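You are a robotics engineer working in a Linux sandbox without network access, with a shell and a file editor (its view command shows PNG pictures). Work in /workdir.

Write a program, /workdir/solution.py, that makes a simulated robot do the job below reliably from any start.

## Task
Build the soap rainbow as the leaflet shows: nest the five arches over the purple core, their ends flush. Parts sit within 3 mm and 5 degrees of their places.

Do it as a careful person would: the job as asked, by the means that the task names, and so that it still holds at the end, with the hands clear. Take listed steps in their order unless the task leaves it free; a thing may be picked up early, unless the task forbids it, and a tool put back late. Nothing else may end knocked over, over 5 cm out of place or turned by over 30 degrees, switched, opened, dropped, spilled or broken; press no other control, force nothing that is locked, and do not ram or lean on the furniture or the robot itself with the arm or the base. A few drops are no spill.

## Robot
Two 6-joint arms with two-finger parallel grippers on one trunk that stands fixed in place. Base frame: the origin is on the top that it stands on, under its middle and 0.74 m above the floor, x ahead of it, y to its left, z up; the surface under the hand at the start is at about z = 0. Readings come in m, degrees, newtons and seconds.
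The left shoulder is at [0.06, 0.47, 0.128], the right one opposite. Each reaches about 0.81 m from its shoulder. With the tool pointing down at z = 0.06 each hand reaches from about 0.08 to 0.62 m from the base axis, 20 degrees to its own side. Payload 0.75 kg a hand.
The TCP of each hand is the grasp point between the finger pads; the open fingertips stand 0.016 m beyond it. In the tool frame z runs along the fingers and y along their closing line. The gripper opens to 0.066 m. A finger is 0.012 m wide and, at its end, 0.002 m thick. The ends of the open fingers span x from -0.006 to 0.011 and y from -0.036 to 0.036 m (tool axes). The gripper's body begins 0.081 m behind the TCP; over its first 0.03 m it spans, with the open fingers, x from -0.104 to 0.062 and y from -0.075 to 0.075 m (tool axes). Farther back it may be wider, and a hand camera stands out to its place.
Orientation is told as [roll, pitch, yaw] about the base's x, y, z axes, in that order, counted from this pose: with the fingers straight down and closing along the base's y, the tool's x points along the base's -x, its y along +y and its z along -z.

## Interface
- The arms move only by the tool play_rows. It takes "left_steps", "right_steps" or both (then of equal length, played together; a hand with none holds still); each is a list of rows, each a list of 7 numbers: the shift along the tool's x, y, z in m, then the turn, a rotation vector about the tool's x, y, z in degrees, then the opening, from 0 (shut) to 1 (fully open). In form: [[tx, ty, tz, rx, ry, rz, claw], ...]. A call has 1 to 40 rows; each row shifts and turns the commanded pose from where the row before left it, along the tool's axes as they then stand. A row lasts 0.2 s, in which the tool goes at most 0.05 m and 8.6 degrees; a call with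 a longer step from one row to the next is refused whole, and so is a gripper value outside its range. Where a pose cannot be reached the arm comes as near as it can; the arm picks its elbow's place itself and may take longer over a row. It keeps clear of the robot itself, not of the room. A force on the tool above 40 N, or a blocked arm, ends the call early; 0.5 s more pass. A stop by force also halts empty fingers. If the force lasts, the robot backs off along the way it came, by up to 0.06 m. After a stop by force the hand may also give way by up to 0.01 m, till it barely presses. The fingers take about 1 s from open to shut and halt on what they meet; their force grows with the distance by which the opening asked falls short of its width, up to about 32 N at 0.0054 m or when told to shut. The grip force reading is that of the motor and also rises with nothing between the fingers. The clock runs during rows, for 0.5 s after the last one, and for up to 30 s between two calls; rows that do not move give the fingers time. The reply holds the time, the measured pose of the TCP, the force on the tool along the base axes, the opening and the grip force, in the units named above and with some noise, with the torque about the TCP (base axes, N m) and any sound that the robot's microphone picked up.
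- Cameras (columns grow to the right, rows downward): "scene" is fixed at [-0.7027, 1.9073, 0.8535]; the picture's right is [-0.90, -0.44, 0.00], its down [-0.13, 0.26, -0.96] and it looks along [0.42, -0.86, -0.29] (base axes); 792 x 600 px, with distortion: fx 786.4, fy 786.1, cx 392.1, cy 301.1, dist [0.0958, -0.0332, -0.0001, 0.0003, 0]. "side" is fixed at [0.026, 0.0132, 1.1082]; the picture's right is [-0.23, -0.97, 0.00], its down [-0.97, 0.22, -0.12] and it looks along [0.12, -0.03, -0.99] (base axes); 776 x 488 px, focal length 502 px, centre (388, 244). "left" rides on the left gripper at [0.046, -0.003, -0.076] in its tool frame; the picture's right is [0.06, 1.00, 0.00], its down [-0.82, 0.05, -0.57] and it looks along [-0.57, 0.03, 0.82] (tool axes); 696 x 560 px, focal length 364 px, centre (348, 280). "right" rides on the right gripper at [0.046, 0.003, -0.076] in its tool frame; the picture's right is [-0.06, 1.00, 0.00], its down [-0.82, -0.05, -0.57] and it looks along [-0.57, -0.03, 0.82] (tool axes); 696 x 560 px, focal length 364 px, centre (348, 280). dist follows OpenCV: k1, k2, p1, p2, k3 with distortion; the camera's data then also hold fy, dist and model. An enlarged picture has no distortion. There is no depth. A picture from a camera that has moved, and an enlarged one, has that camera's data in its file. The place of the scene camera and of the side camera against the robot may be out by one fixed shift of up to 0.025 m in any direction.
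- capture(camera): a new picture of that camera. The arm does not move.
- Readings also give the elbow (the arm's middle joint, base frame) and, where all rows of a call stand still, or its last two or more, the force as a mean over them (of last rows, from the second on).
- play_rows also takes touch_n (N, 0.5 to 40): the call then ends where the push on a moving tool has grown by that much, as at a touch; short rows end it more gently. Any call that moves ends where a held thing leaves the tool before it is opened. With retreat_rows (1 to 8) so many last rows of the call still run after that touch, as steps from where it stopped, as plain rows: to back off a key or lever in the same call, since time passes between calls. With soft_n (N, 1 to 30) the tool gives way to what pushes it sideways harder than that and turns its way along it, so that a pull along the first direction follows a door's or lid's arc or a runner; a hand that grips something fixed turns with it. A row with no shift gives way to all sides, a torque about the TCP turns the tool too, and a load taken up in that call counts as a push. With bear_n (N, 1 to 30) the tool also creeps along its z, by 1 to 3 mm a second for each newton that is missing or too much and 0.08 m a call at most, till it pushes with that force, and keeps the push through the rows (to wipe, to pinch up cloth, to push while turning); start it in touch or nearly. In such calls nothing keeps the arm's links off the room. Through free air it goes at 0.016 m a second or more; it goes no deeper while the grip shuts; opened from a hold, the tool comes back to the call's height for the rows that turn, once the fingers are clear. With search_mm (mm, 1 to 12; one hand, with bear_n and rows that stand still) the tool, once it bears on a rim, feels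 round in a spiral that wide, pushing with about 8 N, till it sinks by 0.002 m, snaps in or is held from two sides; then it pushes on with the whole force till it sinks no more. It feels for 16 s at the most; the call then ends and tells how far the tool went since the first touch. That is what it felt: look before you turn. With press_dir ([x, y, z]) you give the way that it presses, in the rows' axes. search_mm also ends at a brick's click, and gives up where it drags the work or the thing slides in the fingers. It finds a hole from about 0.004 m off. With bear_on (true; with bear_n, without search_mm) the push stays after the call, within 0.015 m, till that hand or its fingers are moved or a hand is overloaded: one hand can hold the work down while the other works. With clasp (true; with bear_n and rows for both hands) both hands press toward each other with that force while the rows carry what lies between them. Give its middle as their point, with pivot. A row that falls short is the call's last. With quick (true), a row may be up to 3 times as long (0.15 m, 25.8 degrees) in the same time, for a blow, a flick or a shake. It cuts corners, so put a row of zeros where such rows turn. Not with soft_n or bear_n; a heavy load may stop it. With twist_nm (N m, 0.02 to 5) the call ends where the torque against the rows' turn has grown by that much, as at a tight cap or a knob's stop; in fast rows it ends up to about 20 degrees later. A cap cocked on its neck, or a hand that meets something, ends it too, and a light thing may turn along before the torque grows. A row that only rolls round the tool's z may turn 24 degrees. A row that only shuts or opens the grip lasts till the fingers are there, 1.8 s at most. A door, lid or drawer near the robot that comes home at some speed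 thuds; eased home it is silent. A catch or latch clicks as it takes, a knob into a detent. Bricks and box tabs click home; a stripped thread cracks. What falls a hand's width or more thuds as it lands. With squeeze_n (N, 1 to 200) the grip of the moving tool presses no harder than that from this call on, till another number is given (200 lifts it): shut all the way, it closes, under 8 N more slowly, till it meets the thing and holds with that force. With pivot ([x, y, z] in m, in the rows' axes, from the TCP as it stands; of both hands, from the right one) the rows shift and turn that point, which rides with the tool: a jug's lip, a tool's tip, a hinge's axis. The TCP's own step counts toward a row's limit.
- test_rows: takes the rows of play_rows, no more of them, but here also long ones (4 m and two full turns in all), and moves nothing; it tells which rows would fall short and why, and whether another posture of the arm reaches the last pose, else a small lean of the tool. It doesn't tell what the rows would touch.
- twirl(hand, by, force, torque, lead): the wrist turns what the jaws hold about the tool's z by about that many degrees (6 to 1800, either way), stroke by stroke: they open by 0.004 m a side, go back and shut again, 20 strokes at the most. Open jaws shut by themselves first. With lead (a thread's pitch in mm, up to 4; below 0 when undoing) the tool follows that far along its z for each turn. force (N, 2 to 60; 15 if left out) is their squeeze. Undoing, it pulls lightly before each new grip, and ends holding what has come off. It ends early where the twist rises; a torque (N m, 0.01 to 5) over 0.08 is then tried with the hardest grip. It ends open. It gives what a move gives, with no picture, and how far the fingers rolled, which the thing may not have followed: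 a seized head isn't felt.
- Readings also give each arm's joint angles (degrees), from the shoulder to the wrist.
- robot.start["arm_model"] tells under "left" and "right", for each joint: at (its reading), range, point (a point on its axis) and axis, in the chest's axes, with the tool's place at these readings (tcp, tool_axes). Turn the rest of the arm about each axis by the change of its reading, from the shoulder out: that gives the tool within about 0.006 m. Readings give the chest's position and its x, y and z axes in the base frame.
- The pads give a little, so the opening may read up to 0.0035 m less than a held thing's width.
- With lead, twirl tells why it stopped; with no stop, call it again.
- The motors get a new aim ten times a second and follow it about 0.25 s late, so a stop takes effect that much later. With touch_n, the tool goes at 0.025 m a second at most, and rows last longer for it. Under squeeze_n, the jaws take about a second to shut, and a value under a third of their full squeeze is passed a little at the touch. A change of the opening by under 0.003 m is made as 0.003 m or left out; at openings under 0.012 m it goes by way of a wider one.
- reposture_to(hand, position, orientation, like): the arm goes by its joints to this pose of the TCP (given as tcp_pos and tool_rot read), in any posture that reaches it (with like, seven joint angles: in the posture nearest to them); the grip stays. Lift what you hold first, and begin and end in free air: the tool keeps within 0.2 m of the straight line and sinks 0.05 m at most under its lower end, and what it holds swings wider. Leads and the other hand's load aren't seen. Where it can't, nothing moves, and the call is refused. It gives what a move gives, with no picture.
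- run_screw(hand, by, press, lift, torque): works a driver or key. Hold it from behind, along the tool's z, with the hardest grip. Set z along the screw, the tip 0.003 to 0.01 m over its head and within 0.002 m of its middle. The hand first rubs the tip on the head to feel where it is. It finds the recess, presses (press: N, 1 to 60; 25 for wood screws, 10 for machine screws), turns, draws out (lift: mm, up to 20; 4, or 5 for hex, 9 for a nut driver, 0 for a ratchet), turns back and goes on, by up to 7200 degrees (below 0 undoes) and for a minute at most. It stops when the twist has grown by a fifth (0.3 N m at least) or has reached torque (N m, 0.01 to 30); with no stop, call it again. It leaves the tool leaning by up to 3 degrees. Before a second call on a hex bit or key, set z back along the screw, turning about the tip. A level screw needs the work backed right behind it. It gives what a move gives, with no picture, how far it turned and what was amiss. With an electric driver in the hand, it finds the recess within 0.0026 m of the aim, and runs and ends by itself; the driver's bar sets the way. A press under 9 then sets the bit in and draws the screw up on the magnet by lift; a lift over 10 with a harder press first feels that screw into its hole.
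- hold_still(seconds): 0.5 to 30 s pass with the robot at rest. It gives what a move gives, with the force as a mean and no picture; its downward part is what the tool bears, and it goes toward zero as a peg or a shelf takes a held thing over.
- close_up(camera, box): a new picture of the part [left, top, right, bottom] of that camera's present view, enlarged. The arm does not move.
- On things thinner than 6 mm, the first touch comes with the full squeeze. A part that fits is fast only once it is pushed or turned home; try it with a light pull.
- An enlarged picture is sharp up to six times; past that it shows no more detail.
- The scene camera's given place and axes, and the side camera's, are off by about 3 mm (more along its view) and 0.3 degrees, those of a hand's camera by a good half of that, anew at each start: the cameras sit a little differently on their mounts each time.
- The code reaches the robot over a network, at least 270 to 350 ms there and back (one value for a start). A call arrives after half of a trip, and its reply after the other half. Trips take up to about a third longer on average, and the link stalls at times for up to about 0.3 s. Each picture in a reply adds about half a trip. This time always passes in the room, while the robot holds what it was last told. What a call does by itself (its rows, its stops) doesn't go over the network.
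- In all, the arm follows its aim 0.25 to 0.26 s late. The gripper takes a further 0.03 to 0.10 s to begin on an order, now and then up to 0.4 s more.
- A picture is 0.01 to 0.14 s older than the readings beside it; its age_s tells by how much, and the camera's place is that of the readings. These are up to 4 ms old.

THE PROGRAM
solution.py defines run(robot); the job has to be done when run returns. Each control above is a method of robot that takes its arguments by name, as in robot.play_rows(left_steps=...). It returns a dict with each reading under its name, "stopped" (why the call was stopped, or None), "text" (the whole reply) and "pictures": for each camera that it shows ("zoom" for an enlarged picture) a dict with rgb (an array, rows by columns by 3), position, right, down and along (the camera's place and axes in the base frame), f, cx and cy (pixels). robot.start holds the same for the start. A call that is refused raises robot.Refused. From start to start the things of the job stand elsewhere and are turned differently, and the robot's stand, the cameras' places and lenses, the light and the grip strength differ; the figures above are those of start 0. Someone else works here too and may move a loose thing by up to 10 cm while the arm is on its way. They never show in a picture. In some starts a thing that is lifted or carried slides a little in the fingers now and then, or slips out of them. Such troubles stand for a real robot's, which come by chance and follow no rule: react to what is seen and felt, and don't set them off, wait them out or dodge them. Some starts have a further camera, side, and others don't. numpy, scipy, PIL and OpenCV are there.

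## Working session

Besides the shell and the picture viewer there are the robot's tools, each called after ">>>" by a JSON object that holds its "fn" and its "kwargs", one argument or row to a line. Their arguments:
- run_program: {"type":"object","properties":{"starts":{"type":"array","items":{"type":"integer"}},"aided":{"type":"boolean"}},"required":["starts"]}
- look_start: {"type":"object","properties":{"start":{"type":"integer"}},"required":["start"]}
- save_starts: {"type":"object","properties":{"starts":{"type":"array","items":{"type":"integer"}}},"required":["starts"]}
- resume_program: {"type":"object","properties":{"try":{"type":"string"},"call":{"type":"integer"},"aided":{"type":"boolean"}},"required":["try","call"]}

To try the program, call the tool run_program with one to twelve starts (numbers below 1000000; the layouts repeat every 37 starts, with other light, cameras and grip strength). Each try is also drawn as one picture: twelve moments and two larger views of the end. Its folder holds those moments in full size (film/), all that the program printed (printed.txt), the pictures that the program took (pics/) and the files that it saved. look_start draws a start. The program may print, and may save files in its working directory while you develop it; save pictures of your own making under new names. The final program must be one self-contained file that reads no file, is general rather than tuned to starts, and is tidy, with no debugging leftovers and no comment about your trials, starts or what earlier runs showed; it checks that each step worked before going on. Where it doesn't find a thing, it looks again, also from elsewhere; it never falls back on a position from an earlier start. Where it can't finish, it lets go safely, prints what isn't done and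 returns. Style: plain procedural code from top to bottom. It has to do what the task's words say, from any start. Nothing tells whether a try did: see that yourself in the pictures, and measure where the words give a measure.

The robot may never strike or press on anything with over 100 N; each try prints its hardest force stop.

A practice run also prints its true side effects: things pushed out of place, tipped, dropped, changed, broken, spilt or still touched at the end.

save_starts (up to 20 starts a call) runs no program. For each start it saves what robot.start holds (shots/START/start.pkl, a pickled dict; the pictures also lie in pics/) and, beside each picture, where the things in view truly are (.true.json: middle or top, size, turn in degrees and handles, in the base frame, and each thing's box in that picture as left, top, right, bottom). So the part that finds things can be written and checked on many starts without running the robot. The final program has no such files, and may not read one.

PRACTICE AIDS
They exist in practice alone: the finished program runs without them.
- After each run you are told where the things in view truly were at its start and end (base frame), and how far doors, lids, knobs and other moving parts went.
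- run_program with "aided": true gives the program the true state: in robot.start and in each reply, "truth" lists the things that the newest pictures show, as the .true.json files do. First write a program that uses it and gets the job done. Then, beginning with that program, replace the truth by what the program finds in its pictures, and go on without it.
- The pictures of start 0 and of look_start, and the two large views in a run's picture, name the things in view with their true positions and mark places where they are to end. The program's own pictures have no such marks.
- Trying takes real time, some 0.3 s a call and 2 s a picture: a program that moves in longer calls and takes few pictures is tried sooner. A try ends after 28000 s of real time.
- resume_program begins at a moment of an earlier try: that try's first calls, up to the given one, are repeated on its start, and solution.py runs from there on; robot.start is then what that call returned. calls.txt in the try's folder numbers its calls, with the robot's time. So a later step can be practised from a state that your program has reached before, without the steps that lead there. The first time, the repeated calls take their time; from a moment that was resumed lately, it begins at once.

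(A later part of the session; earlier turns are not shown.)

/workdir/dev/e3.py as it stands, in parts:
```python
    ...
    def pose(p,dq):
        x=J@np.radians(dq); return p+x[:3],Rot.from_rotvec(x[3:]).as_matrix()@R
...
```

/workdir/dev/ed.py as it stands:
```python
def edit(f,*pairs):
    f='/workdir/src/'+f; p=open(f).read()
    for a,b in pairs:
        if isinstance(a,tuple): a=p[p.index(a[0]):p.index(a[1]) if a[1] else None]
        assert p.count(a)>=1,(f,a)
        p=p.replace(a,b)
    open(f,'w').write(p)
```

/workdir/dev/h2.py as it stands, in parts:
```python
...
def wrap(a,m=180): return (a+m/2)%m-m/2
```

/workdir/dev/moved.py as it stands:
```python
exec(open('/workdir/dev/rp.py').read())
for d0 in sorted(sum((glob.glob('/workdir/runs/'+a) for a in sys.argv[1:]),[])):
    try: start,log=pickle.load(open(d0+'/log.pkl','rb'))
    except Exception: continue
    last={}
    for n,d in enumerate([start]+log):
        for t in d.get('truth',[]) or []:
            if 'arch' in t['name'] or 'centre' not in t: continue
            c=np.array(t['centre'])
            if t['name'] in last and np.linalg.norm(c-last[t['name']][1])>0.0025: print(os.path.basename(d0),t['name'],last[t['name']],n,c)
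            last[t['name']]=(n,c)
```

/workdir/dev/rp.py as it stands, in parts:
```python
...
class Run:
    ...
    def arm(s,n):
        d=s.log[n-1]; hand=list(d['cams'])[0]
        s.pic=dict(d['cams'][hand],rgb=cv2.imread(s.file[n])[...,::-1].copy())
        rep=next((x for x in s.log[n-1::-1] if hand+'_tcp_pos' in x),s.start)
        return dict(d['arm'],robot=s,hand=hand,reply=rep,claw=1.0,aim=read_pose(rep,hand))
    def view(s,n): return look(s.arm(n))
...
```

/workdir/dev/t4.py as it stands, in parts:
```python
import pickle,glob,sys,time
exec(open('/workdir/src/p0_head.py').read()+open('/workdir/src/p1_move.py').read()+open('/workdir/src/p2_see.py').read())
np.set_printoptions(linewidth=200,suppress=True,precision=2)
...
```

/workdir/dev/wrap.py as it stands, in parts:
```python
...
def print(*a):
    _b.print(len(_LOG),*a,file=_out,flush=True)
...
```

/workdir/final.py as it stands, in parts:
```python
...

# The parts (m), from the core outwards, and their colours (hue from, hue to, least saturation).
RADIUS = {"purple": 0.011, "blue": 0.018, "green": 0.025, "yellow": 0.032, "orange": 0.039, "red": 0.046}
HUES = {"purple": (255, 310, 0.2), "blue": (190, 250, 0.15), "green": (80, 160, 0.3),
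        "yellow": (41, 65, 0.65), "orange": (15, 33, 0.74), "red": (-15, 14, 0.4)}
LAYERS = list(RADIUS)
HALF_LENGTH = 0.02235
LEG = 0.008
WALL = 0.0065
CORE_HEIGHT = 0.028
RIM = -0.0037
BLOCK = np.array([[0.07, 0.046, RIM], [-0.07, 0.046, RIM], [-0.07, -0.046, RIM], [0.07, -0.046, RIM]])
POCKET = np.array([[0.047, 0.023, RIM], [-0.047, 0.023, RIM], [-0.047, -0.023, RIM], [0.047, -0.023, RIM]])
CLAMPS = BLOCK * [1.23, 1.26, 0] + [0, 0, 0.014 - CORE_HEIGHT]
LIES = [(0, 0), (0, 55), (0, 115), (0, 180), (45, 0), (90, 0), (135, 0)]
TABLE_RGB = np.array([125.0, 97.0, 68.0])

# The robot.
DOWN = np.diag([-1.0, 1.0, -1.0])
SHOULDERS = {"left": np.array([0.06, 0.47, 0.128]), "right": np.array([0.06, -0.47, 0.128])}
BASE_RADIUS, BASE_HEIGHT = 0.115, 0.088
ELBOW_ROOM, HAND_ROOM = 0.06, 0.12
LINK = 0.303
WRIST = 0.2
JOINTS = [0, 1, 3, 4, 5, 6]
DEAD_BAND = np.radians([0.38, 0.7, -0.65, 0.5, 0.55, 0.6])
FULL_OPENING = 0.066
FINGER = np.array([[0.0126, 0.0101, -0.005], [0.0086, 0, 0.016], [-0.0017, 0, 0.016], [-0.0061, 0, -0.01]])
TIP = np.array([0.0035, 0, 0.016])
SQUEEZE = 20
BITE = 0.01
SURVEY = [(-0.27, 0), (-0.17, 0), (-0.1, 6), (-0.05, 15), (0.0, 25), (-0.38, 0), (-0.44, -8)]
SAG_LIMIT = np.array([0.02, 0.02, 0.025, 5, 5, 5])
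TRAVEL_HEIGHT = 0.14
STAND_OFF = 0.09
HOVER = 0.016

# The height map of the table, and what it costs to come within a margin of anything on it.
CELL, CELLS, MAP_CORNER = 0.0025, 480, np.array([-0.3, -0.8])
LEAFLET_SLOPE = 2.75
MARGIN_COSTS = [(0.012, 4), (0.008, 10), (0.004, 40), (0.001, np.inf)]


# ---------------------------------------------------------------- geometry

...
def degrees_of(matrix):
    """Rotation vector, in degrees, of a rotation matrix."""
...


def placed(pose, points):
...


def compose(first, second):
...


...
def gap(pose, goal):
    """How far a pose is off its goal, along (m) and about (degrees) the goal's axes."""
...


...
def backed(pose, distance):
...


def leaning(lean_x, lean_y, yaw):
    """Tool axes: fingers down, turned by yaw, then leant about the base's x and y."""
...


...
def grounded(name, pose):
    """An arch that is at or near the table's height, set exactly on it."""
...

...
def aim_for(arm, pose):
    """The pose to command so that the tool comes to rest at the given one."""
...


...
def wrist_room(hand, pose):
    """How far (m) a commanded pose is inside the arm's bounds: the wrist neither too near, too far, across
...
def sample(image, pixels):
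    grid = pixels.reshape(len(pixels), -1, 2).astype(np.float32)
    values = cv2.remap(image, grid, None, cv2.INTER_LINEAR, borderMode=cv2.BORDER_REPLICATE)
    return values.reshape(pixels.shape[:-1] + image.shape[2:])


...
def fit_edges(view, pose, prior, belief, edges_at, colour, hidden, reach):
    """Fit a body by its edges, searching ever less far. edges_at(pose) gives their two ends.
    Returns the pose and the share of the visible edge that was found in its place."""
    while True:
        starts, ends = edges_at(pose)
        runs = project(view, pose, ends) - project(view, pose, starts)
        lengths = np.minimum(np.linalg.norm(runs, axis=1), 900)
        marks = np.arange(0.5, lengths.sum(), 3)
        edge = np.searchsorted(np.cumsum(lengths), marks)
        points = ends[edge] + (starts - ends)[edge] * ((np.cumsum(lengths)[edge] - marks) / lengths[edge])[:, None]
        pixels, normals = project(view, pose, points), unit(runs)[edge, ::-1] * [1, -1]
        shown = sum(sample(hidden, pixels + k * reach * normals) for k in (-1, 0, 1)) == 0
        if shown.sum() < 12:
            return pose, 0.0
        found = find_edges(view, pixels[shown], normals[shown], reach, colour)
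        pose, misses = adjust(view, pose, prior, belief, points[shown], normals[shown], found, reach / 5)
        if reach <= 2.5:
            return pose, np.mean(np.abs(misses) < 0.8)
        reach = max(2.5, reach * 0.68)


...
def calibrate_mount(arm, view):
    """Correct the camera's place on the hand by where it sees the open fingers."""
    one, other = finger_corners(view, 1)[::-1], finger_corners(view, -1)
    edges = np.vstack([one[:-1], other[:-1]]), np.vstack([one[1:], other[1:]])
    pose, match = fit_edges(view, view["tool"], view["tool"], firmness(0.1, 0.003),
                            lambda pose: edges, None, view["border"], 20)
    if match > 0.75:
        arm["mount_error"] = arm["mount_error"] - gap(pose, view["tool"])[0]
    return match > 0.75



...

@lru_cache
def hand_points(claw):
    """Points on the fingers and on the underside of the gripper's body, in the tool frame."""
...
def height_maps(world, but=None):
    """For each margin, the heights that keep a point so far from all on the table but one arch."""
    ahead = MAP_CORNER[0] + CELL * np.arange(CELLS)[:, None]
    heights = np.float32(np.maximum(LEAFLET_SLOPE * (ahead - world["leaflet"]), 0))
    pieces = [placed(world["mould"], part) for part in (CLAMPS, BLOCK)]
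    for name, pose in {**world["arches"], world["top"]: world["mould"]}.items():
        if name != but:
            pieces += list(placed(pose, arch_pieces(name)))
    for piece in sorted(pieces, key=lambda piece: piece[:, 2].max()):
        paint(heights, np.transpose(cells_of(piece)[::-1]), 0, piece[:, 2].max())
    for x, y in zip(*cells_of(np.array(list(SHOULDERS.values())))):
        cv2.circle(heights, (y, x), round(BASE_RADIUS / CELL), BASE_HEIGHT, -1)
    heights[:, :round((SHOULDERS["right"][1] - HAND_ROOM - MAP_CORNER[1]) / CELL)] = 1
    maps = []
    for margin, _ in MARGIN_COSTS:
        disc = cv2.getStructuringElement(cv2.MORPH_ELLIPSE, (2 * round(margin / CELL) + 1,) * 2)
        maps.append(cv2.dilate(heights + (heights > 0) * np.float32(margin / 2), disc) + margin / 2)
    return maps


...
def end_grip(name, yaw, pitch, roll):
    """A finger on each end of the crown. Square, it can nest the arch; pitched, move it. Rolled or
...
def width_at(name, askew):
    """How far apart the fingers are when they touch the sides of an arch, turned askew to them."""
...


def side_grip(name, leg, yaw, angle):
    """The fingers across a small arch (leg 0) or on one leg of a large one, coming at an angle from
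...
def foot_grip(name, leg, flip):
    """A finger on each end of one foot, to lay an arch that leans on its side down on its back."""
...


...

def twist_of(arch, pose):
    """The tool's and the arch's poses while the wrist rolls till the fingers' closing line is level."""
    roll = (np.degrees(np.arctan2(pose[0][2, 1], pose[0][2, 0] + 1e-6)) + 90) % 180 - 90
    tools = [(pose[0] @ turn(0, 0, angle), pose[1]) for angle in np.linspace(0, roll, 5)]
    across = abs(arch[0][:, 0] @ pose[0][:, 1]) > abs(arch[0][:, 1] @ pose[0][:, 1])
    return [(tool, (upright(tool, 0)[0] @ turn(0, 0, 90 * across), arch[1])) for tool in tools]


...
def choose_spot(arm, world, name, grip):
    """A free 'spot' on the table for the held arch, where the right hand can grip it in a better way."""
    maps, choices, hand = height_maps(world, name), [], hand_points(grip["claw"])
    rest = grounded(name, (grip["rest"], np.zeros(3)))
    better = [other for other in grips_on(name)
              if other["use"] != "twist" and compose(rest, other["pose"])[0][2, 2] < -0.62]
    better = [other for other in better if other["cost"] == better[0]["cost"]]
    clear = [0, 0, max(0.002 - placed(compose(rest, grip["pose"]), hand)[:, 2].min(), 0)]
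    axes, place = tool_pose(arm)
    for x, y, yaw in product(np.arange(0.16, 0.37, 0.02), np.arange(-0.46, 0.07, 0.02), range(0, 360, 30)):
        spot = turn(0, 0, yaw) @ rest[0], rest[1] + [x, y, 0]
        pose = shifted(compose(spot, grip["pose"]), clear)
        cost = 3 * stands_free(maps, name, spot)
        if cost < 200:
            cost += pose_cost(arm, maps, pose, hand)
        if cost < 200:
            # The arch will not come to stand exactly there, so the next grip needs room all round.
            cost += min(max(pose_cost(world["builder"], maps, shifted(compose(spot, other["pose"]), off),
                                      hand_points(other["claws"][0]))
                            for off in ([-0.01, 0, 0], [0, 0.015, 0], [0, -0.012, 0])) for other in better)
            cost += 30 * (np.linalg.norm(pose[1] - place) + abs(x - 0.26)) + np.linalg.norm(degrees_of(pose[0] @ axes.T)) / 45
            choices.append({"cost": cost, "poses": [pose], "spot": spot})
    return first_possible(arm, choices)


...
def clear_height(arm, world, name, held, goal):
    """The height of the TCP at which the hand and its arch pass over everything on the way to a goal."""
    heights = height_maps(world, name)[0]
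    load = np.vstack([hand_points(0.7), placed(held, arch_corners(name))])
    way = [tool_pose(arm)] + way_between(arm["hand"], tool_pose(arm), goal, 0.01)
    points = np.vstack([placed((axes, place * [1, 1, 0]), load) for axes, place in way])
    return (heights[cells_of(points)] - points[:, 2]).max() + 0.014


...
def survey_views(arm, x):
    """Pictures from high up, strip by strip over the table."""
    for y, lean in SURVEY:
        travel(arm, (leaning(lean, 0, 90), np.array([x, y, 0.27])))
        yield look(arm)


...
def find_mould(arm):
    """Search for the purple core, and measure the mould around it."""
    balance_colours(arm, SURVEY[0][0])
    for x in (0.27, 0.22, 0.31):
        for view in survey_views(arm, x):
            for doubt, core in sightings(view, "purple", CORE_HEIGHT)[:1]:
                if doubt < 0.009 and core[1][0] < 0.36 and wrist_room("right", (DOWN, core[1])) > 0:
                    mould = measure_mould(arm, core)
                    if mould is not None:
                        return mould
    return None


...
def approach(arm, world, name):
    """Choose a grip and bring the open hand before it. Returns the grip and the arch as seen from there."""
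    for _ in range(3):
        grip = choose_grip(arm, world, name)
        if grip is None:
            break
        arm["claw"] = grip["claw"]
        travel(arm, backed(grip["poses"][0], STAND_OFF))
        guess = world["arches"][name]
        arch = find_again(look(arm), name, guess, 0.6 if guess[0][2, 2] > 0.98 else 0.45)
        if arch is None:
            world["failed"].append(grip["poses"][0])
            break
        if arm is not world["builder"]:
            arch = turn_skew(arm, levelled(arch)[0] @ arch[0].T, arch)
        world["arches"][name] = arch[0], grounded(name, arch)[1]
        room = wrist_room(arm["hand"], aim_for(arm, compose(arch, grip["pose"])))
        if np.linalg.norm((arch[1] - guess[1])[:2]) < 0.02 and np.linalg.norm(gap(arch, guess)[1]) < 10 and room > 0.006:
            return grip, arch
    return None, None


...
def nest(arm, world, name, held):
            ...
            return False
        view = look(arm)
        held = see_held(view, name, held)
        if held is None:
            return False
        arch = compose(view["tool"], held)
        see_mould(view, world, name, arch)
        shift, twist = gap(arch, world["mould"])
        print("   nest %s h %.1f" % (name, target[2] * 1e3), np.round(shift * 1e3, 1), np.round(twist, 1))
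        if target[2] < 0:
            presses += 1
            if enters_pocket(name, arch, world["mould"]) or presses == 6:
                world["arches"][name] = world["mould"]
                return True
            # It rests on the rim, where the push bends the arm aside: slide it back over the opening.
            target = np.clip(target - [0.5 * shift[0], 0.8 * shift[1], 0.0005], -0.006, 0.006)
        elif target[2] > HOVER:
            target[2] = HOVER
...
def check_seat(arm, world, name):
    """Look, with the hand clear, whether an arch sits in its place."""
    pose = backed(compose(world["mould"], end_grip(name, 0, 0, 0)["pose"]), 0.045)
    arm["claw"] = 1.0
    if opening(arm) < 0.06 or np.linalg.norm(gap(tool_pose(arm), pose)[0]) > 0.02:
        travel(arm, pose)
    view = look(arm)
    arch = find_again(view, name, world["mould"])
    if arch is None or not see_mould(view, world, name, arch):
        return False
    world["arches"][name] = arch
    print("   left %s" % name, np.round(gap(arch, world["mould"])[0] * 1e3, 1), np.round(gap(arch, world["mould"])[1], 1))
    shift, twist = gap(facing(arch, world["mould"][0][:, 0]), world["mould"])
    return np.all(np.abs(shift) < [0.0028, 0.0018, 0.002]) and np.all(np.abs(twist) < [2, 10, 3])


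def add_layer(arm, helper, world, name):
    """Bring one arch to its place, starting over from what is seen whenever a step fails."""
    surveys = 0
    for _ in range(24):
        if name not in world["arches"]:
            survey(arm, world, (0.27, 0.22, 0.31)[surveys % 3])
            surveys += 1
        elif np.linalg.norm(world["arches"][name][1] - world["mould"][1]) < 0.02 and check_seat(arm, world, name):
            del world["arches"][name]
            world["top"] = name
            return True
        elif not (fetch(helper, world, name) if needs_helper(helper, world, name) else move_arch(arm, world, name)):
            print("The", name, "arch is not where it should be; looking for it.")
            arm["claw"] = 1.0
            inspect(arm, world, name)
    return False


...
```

>>> {"fn": "run_program", "kwargs": {
  "starts": [31,18,29,6],
  "aided": true
}}

```text
start 31: the program ran to its end; ended at 1311 s after 449 calls; force stops 0; side effects: none; picture: runs/027_start31/film.png
truly, at the start (base frame, m): blue soap arch middle [0.386, 0.013, 0.013], turned -50.0 degrees; green soap arch middle [0.101, -0.02, 0.017], turned -34.0 degrees; yellow soap arch middle [0.296, -0.303, 0.02], turned 21.0 degrees; orange soap arch middle [0.087, -0.246, 0.024], turned 169.0 degrees; red soap arch middle [0.294, -0.001, 0.027], turned 81.0 degrees; green letter block middle [0.315, 0.4, 0.021], turned -90.0 degrees; purple letter block middle [0.315, 0.37, 0.021], turned -90.0 degrees; stamp leaflet middle [0.529, 0.31, 0.133], turned -90.0 degrees; orange letter block middle [0.315, 0.34, 0.021], turned -90.0 degrees; blue letter block middle [0.315, 0.31, 0.021], turned -90.0 degrees; letter rack middle [0.315, 0.31, 0.006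], turned -90.0 degrees; yellow letter block middle [0.315, 0.28, 0.021], turned -90.0 degrees; red letter block middle [0.315, 0.25, 0.021], turned -90.0 degrees; soap stamp body middle [0.217, 0.31, 0.02], turned -90.0 degrees; teal letter block middle [0.315, 0.22, 0.021], turned -90.0 degrees; clamp frame middle [0.29, 0.138, 0.004], turned 0.0 degrees
truly, at the end (base frame, m): blue soap arch middle [0.24, -0.149, 0.033], turned -90.0 degrees; green soap arch middle [0.241, -0.148, 0.037], turned 90.0 degrees; yellow soap arch middle [0.239, -0.148, 0.04], turned 90.0 degrees; orange soap arch middle [0.24, -0.148, 0.044], turned 90.0 degrees; red soap arch middle [0.241, -0.149, 0.048], turned -90.0 degrees; green letter block middle [0.315, 0.4, 0.021], turned -90.0 degrees; purple letter block middle [0.315, 0.37, 0.021], turned -90.0 degrees; orange letter block middle [0.315, 0.34, 0.021], turned -90.0 degrees; blue letter block middle [0.315, 0.31, 0.021], turned -90.0 degrees; soap stamp body middle [0.217, 0.31, 0.02], turned -90.0 degrees; yellow letter block middle [0.315, 0.28, 0.021], turned -90.0 degrees; letter rack middle [0.315, 0.31, 0.006], turned -90.0 degrees; red letter block middle [0.315, 0.25, 0.021], turned -90.0 degrees; teal letter block middle [0.315, 0.22, 0.021], turned -90.0 degrees; stamp leaflet middle [0.529, 0.31, 0.133], turned -90.0 degrees; rainbow mould middle [0.24, -0.149, 0.02], turned -90.0 degrees
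65 The blue arch is not where it should be; looking for it.
188 The green arch is not where it should be; looking for it.
242 The yellow arch is not where it should be; looking for it.
317 The orange arch is not where it should be; looking for it.
373 The red arch is not where it should be; looking for it.
448 The rainbow is built.

start 18: the program ran to its end; ended at 1205 s after 445 calls; force stops 0; side effects: none; picture: runs/027_start18/film.png
truly, at the start (base frame, m): blue soap arch middle [0.313, -0.165, 0.013], turned -23.0 degrees; green soap arch middle [0.29, 0.007, 0.017], turned -16.0 degrees; yellow soap arch middle [0.304, -0.29, 0.02], turned -178.0 degrees; orange soap arch middle [0.243, -0.438, 0.024], turned 72.0 degrees; red soap arch middle [0.173, -0.008, 0.027], turned -19.0 degrees; green letter block middle [0.265, 0.35, 0.021], turned -90.0 degrees; stamp leaflet middle [0.479, 0.26, 0.133], turned -90.0 degrees; purple letter block middle [0.265, 0.32, 0.021], turned -90.0 degrees; orange letter block middle [0.265, 0.29, 0.021], turned -90.0 degrees; rainbow leaflet middle [0.514, -0.297, 0.133], turned -92.0 degrees; blue letter block middle [0.265, 0.26, 0.021], turned -90.0 degrees; letter rack middle [0.265, 0.26, 0.006], turned -90.0 degrees; yellow letter block middle [0.265, 0.23, 0.021], turned -90.0 degrees; red letter block middle [0.265, 0.2, 0.021], turned -90.0 degrees; soap stamp body middle [0.167, 0.26, 0.02], turned -90.0 degrees; teal letter block middle [0.265, 0.17, 0.021], turned -90.0 degrees
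truly, at the end (base frame, m): blue soap arch middle [0.189, -0.201, 0.033], turned -90.0 degrees; green soap arch middle [0.191, -0.2, 0.037], turned -90.0 degrees; yellow soap arch middle [0.19, -0.2, 0.04], turned -90.0 degrees; orange soap arch middle [0.189, -0.2, 0.044], turned 90.0 degrees; red soap arch middle [0.19, -0.2, 0.047], turned -90.0 degrees; green letter block middle [0.265, 0.35, 0.021], turned -90.0 degrees; purple letter block middle [0.265, 0.32, 0.021], turned -90.0 degrees; orange letter block middle [0.265, 0.29, 0.021], turned -90.0 degrees; blue letter block middle [0.265, 0.26, 0.021], turned -90.0 degrees; letter rack middle [0.265, 0.26, 0.006], turned -90.0 degrees; yellow letter block middle [0.265, 0.23, 0.021], turned -90.0 degrees; soap stamp body middle [0.167, 0.26, 0.02], turned -90.0 degrees; stamp leaflet middle [0.479, 0.26, 0.133], turned -90.0 degrees; red letter block middle [0.265, 0.2, 0.021], turned -90.0 degrees; rainbow leaflet middle [0.514, -0.297, 0.133], turned -92.0 degrees; rainbow mould middle [0.19, -0.201, 0.02], turned -90.0 degrees
36 The blue arch is not where it should be; looking for it.
49 The blue arch is not where it should be; looking for it.
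78 The blue arch is not where it should be; looking for it.
140 The green arch is not where it should be; looking for it.
169 The green arch is not where it should be; looking for it.
228 The yellow arch is not where it should be; looking for it.
256 The yellow arch is not where it should be; looking for it.
309 The orange arch is not where it should be; looking for it.
368 The red arch is not where it should be; looking for it.
444 The rainbow is built.

start 29: the program ran to its end; ended at 948 s after 344 calls; force stops 0; side effects: none; picture: runs/027_start29/film.png
truly, at the start (base frame, m): blue soap arch middle [0.338, -0.229, 0.013], turned 120.0 degrees; green soap arch middle [0.282, -0.32, 0.017], turned -125.0 degrees; yellow soap arch middle [0.133, -0.171, 0.02], turned -100.0 degrees; orange soap arch middle [0.133, -0.312, 0.024], turned 94.0 degrees; red soap arch middle [0.202, 0.085, 0.027], turned -76.0 degrees; stamp leaflet middle [0.529, 0.36, 0.133], turned -90.0 degrees; green letter block middle [0.315, 0.45, 0.021], turned -90.0 degrees; purple letter block middle [0.315, 0.42, 0.021], turned -90.0 degrees; orange letter block middle [0.315, 0.39, 0.021], turned -90.0 degrees; blue letter block middle [0.315, 0.36, 0.021], turned -90.0 degrees; letter rack middle [0.315, 0.36, 0.006], turned -90.0 degrees; yellow letter block middle [0.315, 0.33, 0.021], turned -90.0 degrees; red letter block middle [0.315, 0.3, 0.021], turned -90.0 degrees; teal letter block middle [0.315, 0.27, 0.021], turned -90.0 degrees; soap stamp body middle [0.217, 0.36, 0.02], turned -90.0 degrees; rainbow leaflet middle [0.523, -0.147, 0.133], turned -82.0 degrees
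truly, at the end (base frame, m): blue soap arch middle [0.24, -0.1, 0.033], turned 90.0 degrees; green soap arch middle [0.24, -0.1, 0.037], turned -90.0 degrees; yellow soap arch middle [0.239, -0.1, 0.04], turned -90.0 degrees; orange soap arch middle [0.239, -0.1, 0.044], turned 90.0 degrees; red soap arch middle [0.239, -0.1, 0.047], turned -90.0 degrees; orange letter block middle [0.315, 0.39, 0.021], turned -90.0 degrees; purple letter block middle [0.315, 0.42, 0.021], turned -90.0 degrees; blue letter block middle [0.315, 0.36, 0.021], turned -90.0 degrees; green letter block middle [0.315, 0.45, 0.021], turned -90.0 degrees; yellow letter block middle [0.315, 0.33, 0.021], turned -90.0 degrees; soap stamp body middle [0.217, 0.36, 0.02], turned -90.0 degrees; letter rack middle [0.315, 0.36, 0.006], turned -90.0 degrees; red letter block middle [0.315, 0.3, 0.021], turned -90.0 degrees; teal letter block middle [0.315, 0.27, 0.021], turned -90.0 degrees; stamp leaflet middle [0.529, 0.36, 0.133], turned -90.0 degrees; clamp frame middle [0.29, 0.188, 0.004], turned 0.0 degrees
44 The blue arch is not where it should be; looking for it.
96 The green arch is not where it should be; looking for it.
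152 The yellow arch is not where it should be; looking for it.
247 The orange arch is not where it should be; looking for it.
304 The red arch is not where it should be; looking for it.
343 The rainbow is built.

start 6: the program ran to its end; ended at 1662 s after 614 calls; force stops 0; side effects: none; picture: runs/027_start6/film.png
truly, at the start (base frame, m): blue soap arch middle [0.194, -0.216, 0.013], turned -134.0 degrees; green soap arch middle [0.191, 0.051, 0.017], turned -79.0 degrees; yellow soap arch middle [0.286, 0.038, 0.02], turned -180.0 degrees; orange soap arch middle [0.335, -0.195, 0.024], turned -89.0 degrees; red soap arch middle [0.384, 0.032, 0.027], turned 57.0 degrees; clamp frame middle [0.29, 0.188, 0.004], turned 0.0 degrees; rainbow mould middle [0.24, -0.1, 0.02], turned -90.0 degrees; teal letter block middle [0.315, 0.27, 0.021], turned -90.0 degrees; rainbow leaflet middle [0.554, -0.204, 0.133], turned -87.0 degrees; red letter block middle [0.315, 0.3, 0.021], turned -90.0 degrees; yellow letter block middle [0.315, 0.33, 0.021], turned -90.0 degrees; blue letter block middle [0.315, 0.36, 0.021], turned -90.0 degrees; letter rack middle [0.315, 0.36, 0.006], turned -90.0 degrees; soap stamp body middle [0.217, 0.36, 0.02], turned -90.0 degrees; orange letter block middle [0.315, 0.39, 0.021], turned -90.0 degrees; stamp leaflet middle [0.529, 0.36, 0.133], turned -90.0 degrees
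truly, at the end (base frame, m): blue soap arch middle [0.24, -0.101, 0.033], turned -90.0 degrees; green soap arch middle [0.24, -0.1, 0.037], turned 90.0 degrees; yellow soap arch middle [0.241, -0.101, 0.04], turned -90.0 degrees; orange soap arch middle [0.24, -0.101, 0.044], turned -90.0 degrees; red soap arch middle [0.24, -0.101, 0.047], turned 90.0 degrees; orange letter block middle [0.315, 0.39, 0.021], turned -90.0 degrees; purple letter block middle [0.315, 0.42, 0.021], turned -90.0 degrees; blue letter block middle [0.315, 0.36, 0.021], turned -90.0 degrees; green letter block middle [0.315, 0.45, 0.021], turned -90.0 degrees; yellow letter block middle [0.315, 0.33, 0.021], turned -90.0 degrees; soap stamp body middle [0.217, 0.36, 0.02], turned -90.0 degrees; letter rack middle [0.315, 0.36, 0.006], turned -90.0 degrees; red letter block middle [0.315, 0.3, 0.021], turned -90.0 degrees; teal letter block middle [0.315, 0.27, 0.021], turned -90.0 degrees; stamp leaflet middle [0.529, 0.36, 0.133], turned -90.0 degrees; clamp frame middle [0.29, 0.188, 0.004], turned 0.0 degrees
43 The blue arch is not where it should be; looking for it.
81 A move was cut short: stopped in row 15 (right hand): the held thing left the tool; the commanded pose is now the measured one
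83 The blue arch is not where it should be; looking for it.
106 A move was cut short: stopped in row 5 (right hand): the held thing left the tool; the commanded pose is now the measured one
108 The blue arch is not where it should be; looking for it.
136 The green arch is not where it should be; looking for it.
245 The yellow arch is not where it should be; looking for it.
288 A move was cut short: stopped in row 4 (right hand): the held thing left the tool; the commanded pose is now the measured one
290 The yellow arch is not where it should be; looking for it.
378 A move was cut short: stopped in row 9 (right hand): the held thing left the tool; the commanded pose is now the measured one
380 The orange arch is not where it should be; looking for it.
402 A move was cut short: stopped in row 9 (right hand): the held thing left the tool; the commanded pose is now the measured one
404 The orange arch is not where it should be; looking for it.
441 A move was cut short: stopped in row 17 (right hand): the held thing left the tool; the commanded pose is now the measured one
443 The orange arch is not where it should be; looking for it.
494 The red arch is not where it should be; looking for it.
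521 The red arch is not where it should be; looking for it.
613 The rainbow is built.
```

```bash
cd /workdir; python3 dev/moved.py '027*'; python3 - <<'E'
exec(open('dev/ed.py').read())
edit('p0_head.py',
(('# The parts (m), from','# ---------------------------------------------------------------- geometry'),'''# The parts (m), from the core outwards, and their colours (hue from, hue to, least saturation).
RADIUS = {"purple": 0.011, "blue": 0.018, "green": 0.025, "yellow": 0.032, "orange": 0.039, "red": 0.046}
HUES = {"purple": (255, 310, 0.2), "blue": (190, 250, 0.15), "green": (80, 160, 0.3),
        "yellow": (41, 65, 0.65), "orange": (15, 33, 0.74), "red": (-15, 14, 0.4)}
LAYERS = list(RADIUS)
HALF_LENGTH = 0.02235
LEG = 0.008  # the straight part of an arch, under its curve
WALL = 0.0065
LIES = [(0, 0), (0, 55), (0, 115), (0, 180), (45, 0), (90, 0), (135, 0)]  # roll and pitch of a fallen arch
TABLE_RGB = np.array([125.0, 97.0, 68.0])

# The mould: its frame's height over the table, and in that frame its top, its pocket and its clamps.
CORE_HEIGHT = 0.028
RIM = -0.0037
BLOCK = np.array([[0.07, 0.046, RIM], [-0.07, 0.046, RIM], [-0.07, -0.046, RIM], [0.07, -0.046, RIM]])
POCKET = np.array([[0.047, 0.023, RIM], [-0.047, 0.023, RIM], [-0.047, -0.023, RIM], [0.047, -0.023, RIM]])
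CLAMPS = BLOCK * [1.23, 1.26, 0] + [0, 0, 0.014 - CORE_HEIGHT]

# The robot.
DOWN = np.diag([-1.0, 1.0, -1.0])
SHOULDERS = {"left": np.array([0.06, 0.47, 0.128]), "right": np.array([0.06, -0.47, 0.128])}
BASE_RADIUS, BASE_HEIGHT = 0.115, 0.088  # the foot under each shoulder
LINK = 0.303  # upper arm and forearm
WRIST = 0.2  # behind the TCP
JOINTS = [0, 1, 3, 4, 5, 6]
DEAD_BAND = np.radians([0.38, 0.7, -0.65, 0.5, 0.55, 0.6])  # by how much friction lets each joint stick
FULL_OPENING = 0.066
FINGER = np.array([[0.0126, 0.0101, -0.005], [0.0086, 0, 0.016], [-0.0017, 0, 0.016], [-0.0061, 0, -0.01]])
TIP = np.array([0.0035, 0, 0.016])

# How it works.
SQUEEZE = 20  # N
BITE = 0.01  # how far the fingertips reach down past an arch's crown
STAND_OFF = 0.09  # from where the hand comes in to a grip
HOVER = 0.016  # where an arch is lined up over its seat
TRAVEL_HEIGHT = 0.14
JOINT_ROOM, HAND_ROOM = 0.06, 0.12  # how far out beyond a shoulder they may go
SAG_LIMIT = np.array([0.02, 0.02, 0.025, 5, 5, 5])
SURVEY_LINES = (0.27, 0.22, 0.31)  # x
SURVEY_STOPS = [(-0.27, 0), (-0.17, 0), (-0.1, 6), (-0.05, 15), (0.0, 25), (-0.38, 0), (-0.44, -8)]  # y, lean

# The height map of the table, and what it costs to come within a margin of anything on it.
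CELL, CELLS, MAP_CORNER = 0.0025, 480, np.array([-0.3, -0.8])
LEAFLET_SLOPE = 2.75
MARGIN_COSTS = [(0.012, 4), (0.008, 10), (0.004, 40), (0.001, np.inf)]


'''))
edit('p1_move.py',('ELBOW_ROOM','JOINT_ROOM'))
edit('p2_see.py',
('''    grid = pixels.reshape(len(pixels), -1, 2).astype(np.float32)
''','''    """An image's values at pixels that need not be whole."""
    if not len(pixels):
        return np.zeros(pixels.shape[:-1] + image.shape[2:])
    grid = pixels.reshape(len(pixels), -1, 2).astype(np.float32)
'''),
('marks = np.arange(0.5, lengths.sum(), 3)','marks = np.arange(0.5, lengths.sum(), max(3, lengths.sum() / 2000))'),
('''        arm["mount_error"] = arm["mount_error"] - gap(pose, view["tool"])[0]
    return match > 0.75
''','''        arm["mount_error"] = arm["mount_error"] - gap(pose, view["tool"])[0]
'''))
edit('p3_plan.py',
('''    heights = height_maps(world, name)[0]
''','''    heights = height_maps(world, name)[0]
    heights[heights >= WALL_HEIGHT] = 0
'''.replace('WALL_HEIGHT','NO_WAY')),
('/ CELL)] = 1\n','/ CELL)] = NO_WAY\n'))
edit('p0_head.py',('LEAFLET_SLOPE = 2.75\n','LEAFLET_SLOPE = 2.75\nNO_WAY = 1.0  # the height of what cannot be passed over\n'))
edit('p4_job.py',
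('for y, lean in SURVEY:','for y, lean in SURVEY_STOPS:'),('SURVEY[0][0]','SURVEY_STOPS[0][0]'),
('for x in (0.27, 0.22, 0.31):','for x in SURVEY_LINES:'),('(0.27, 0.22, 0.31)[surveys % 3]','SURVEY_LINES[surveys % len(SURVEY_LINES)]'),
('np.round(twist, 1))\n','np.round(twist, 1))  # DEV\n'),('world["mould"])[1], 1))\n','world["mould"])[1], 1))  # DEV\n'))
E
cat > mk.sh <<'E'
cd /workdir; cat src/p0_head.py src/p1_move.py src/p2_see.py src/p3_plan.py src/p4_job.py > v/all.py; grep -v '# DEV$' v/all.py > final.py; cat v/all.py dev/wrap.py > solution.py
E
cat mks.sh; sh mk.sh; awk 'length>120{print FILENAME":"FNR": "length": "$0}' final.py; python3 -m pyflakes final.py 2>&1 | head
```

```text
cd /workdir; sh mk.sh; sed "s/@MODE@/$1/" dev/sab.py >> solution.py; python3 -m py_compile solution.py
final.py:601: 125:             results.append((sum(scores) + 0.1 * square, (guess[0], np.average(places, axis=0, weights=np.power(scores, 4)))))
final.py:748: 121:         compose(grounded(name, (grip["rest"], np.zeros(3))), grip["pose"]), hand_points(grip["claws"][-1]))[:, 2].min()),
final.py:811: 126:             cost += 30 * (np.linalg.norm(pose[1] - place) + abs(x - 0.26)) + np.linalg.norm(degrees_of(pose[0] @ axes.T)) / 45
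final.py:819: 123:     poses = [backed((leaning(*angles), place), 0.12) for angles in product(*[range(-40, 41, 10)] * 2, range(-90, 270, 45))]
final.py:1012: 121:         if np.linalg.norm((arch[1] - guess[1])[:2]) < 0.02 and np.linalg.norm(gap(arch, guess)[1]) < 10 and room > 0.006:
python3.13: No module named pyflakes
```

```bash
cd /workdir; python3 - <<'E'
exec(open('dev/ed.py').read())
edit('p2_see.py',
('''            results.append((sum(scores) + 0.1 * square, (guess[0], np.average(places, axis=0, weights=np.power(scores, 4)))))
''','''            pose = guess[0], np.average(places, axis=0, weights=np.power(scores, 4))
            results.append((sum(scores) + 0.1 * square, pose))
'''))
edit('p3_plan.py',
(('@lru_cache\ndef grips_on','def twist_of'),'''def at_rest(name, grip):
    """The pose of an arch on the table once a grip has put it down."""
    return grounded(name, (grip["rest"], np.zeros(3)))


def hand_height(name, grip, claw):
    """How far the hand stays over the table while a grip puts an arch down."""
    return placed(compose(at_rest(name, grip), grip["pose"]), hand_points(claw))[:, 2].min()


@lru_cache
def grips_on(name):
    """All the grips on an arch with which it can also be put down; the cheapest first."""
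    grips, widest = [], FULL_OPENING - 0.008
    for flip in (0, 180):
        for askew, pitch, roll in product((0, -20, 20), range(-42, 43, 7), range(-32, 33, 4)):
            if not askew or abs(roll) <= 20:
                grips.append(end_grip(name, flip + askew, pitch, roll))
        for leg, angle in product((0,) if width_at(name, 0) < widest else (-1, 1), range(-165, 181, 15)):
            if not leg or abs(angle) >= 45:
                grips.append(side_grip(name, leg, flip, angle))
        for askew, angle in product(range(-40, 41, 10), (-45, -37, -25, 0, 25, 37, 45)):
            if askew and width_at(name, askew) < widest:
                grips.append(side_grip(name, 0, flip + askew, angle))
        grips += [foot_grip(name, leg, flip) for leg in (-1, 1)]
    grips = [grip for grip in grips if hand_height(name, grip, grip["claws"][-1]) > 0.001]
    return sorted(grips, key=lambda grip: grip["cost"])


'''),
('''    rest = grounded(name, (grip["rest"], np.zeros(3)))
    better''','''    rest = at_rest(name, grip)
    better'''),
('''    clear = [0, 0, max(0.002 - placed(compose(rest, grip["pose"]), hand)[:, 2].min(), 0)]
''','''    clear = [0, 0, max(0.002 - hand_height(name, grip, grip["claw"]), 0)]
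'''),
('''            cost += 30 * (np.linalg.norm(pose[1] - place) + abs(x - 0.26)) + np.linalg.norm(degrees_of(pose[0] @ axes.T)) / 45
''','''            cost += 30 * (np.linalg.norm(pose[1] - place) + abs(x - 0.26))
            cost += np.linalg.norm(degrees_of(pose[0] @ axes.T)) / 45
'''),
('''    poses = [backed((leaning(*angles), place), 0.12) for angles in product(*[range(-40, 41, 10)] * 2, range(-90, 270, 45))]
''','''    leans = range(-40, 41, 10)
    poses = [backed((leaning(*angles), place), 0.12) for angles in product(leans, leans, range(-90, 270, 45))]
'''))
edit('p4_job.py',
('''        room = wrist_room(arm["hand"], aim_for(arm, compose(arch, grip["pose"])))
        if np.linalg.norm((arch[1] - guess[1])[:2]) < 0.02 and np.linalg.norm(gap(arch, guess)[1]) < 10 and room > 0.006:
''','''        as_planned = np.linalg.norm((arch[1] - guess[1])[:2]) < 0.02 and np.linalg.norm(gap(arch, guess)[1]) < 10
        if as_planned and wrist_room(arm["hand"], aim_for(arm, compose(arch, grip["pose"]))) > 0.006:
'''))
E
sh mk.sh; awk 'length>120{print FILENAME":"FNR": "length": "$0}' final.py; python3 dev/plan_all.py 26 21; python3 - <<'E'
import ast,re
src=open('/workdir/final.py').read(); t=ast.parse(src)
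names=[n.name for n in t.body if isinstance(n,ast.FunctionDef)]+[x.id for n in t.body if isinstance(n,ast.Assign) for y in n.targets for x in ast.walk(y) if isinstance(x,ast.Name)]
print('unused:',[n for n in names if len(re.findall(r'\b'+n+r'\b',src))<2])
for f in t.body:
    if isinstance(f,ast.FunctionDef):
        st={x.id for x in ast.walk(f) if isinstance(x,ast.Name) and isinstance(x.ctx,ast.Store)}|{a.arg for a in f.args.args}
        ld={x.id for x in ast.walk(f) if isinstance(x,ast.Name) and isinstance(x.ctx,ast.Load)}
        if st-ld-{'_'}: print(f.name,st-ld)
E
```

```text
26 b tw156/0 S76/25; g e56/5
21 y tw96/24 e46/5; r tw94/16 e43/7
unused: ['run']
```

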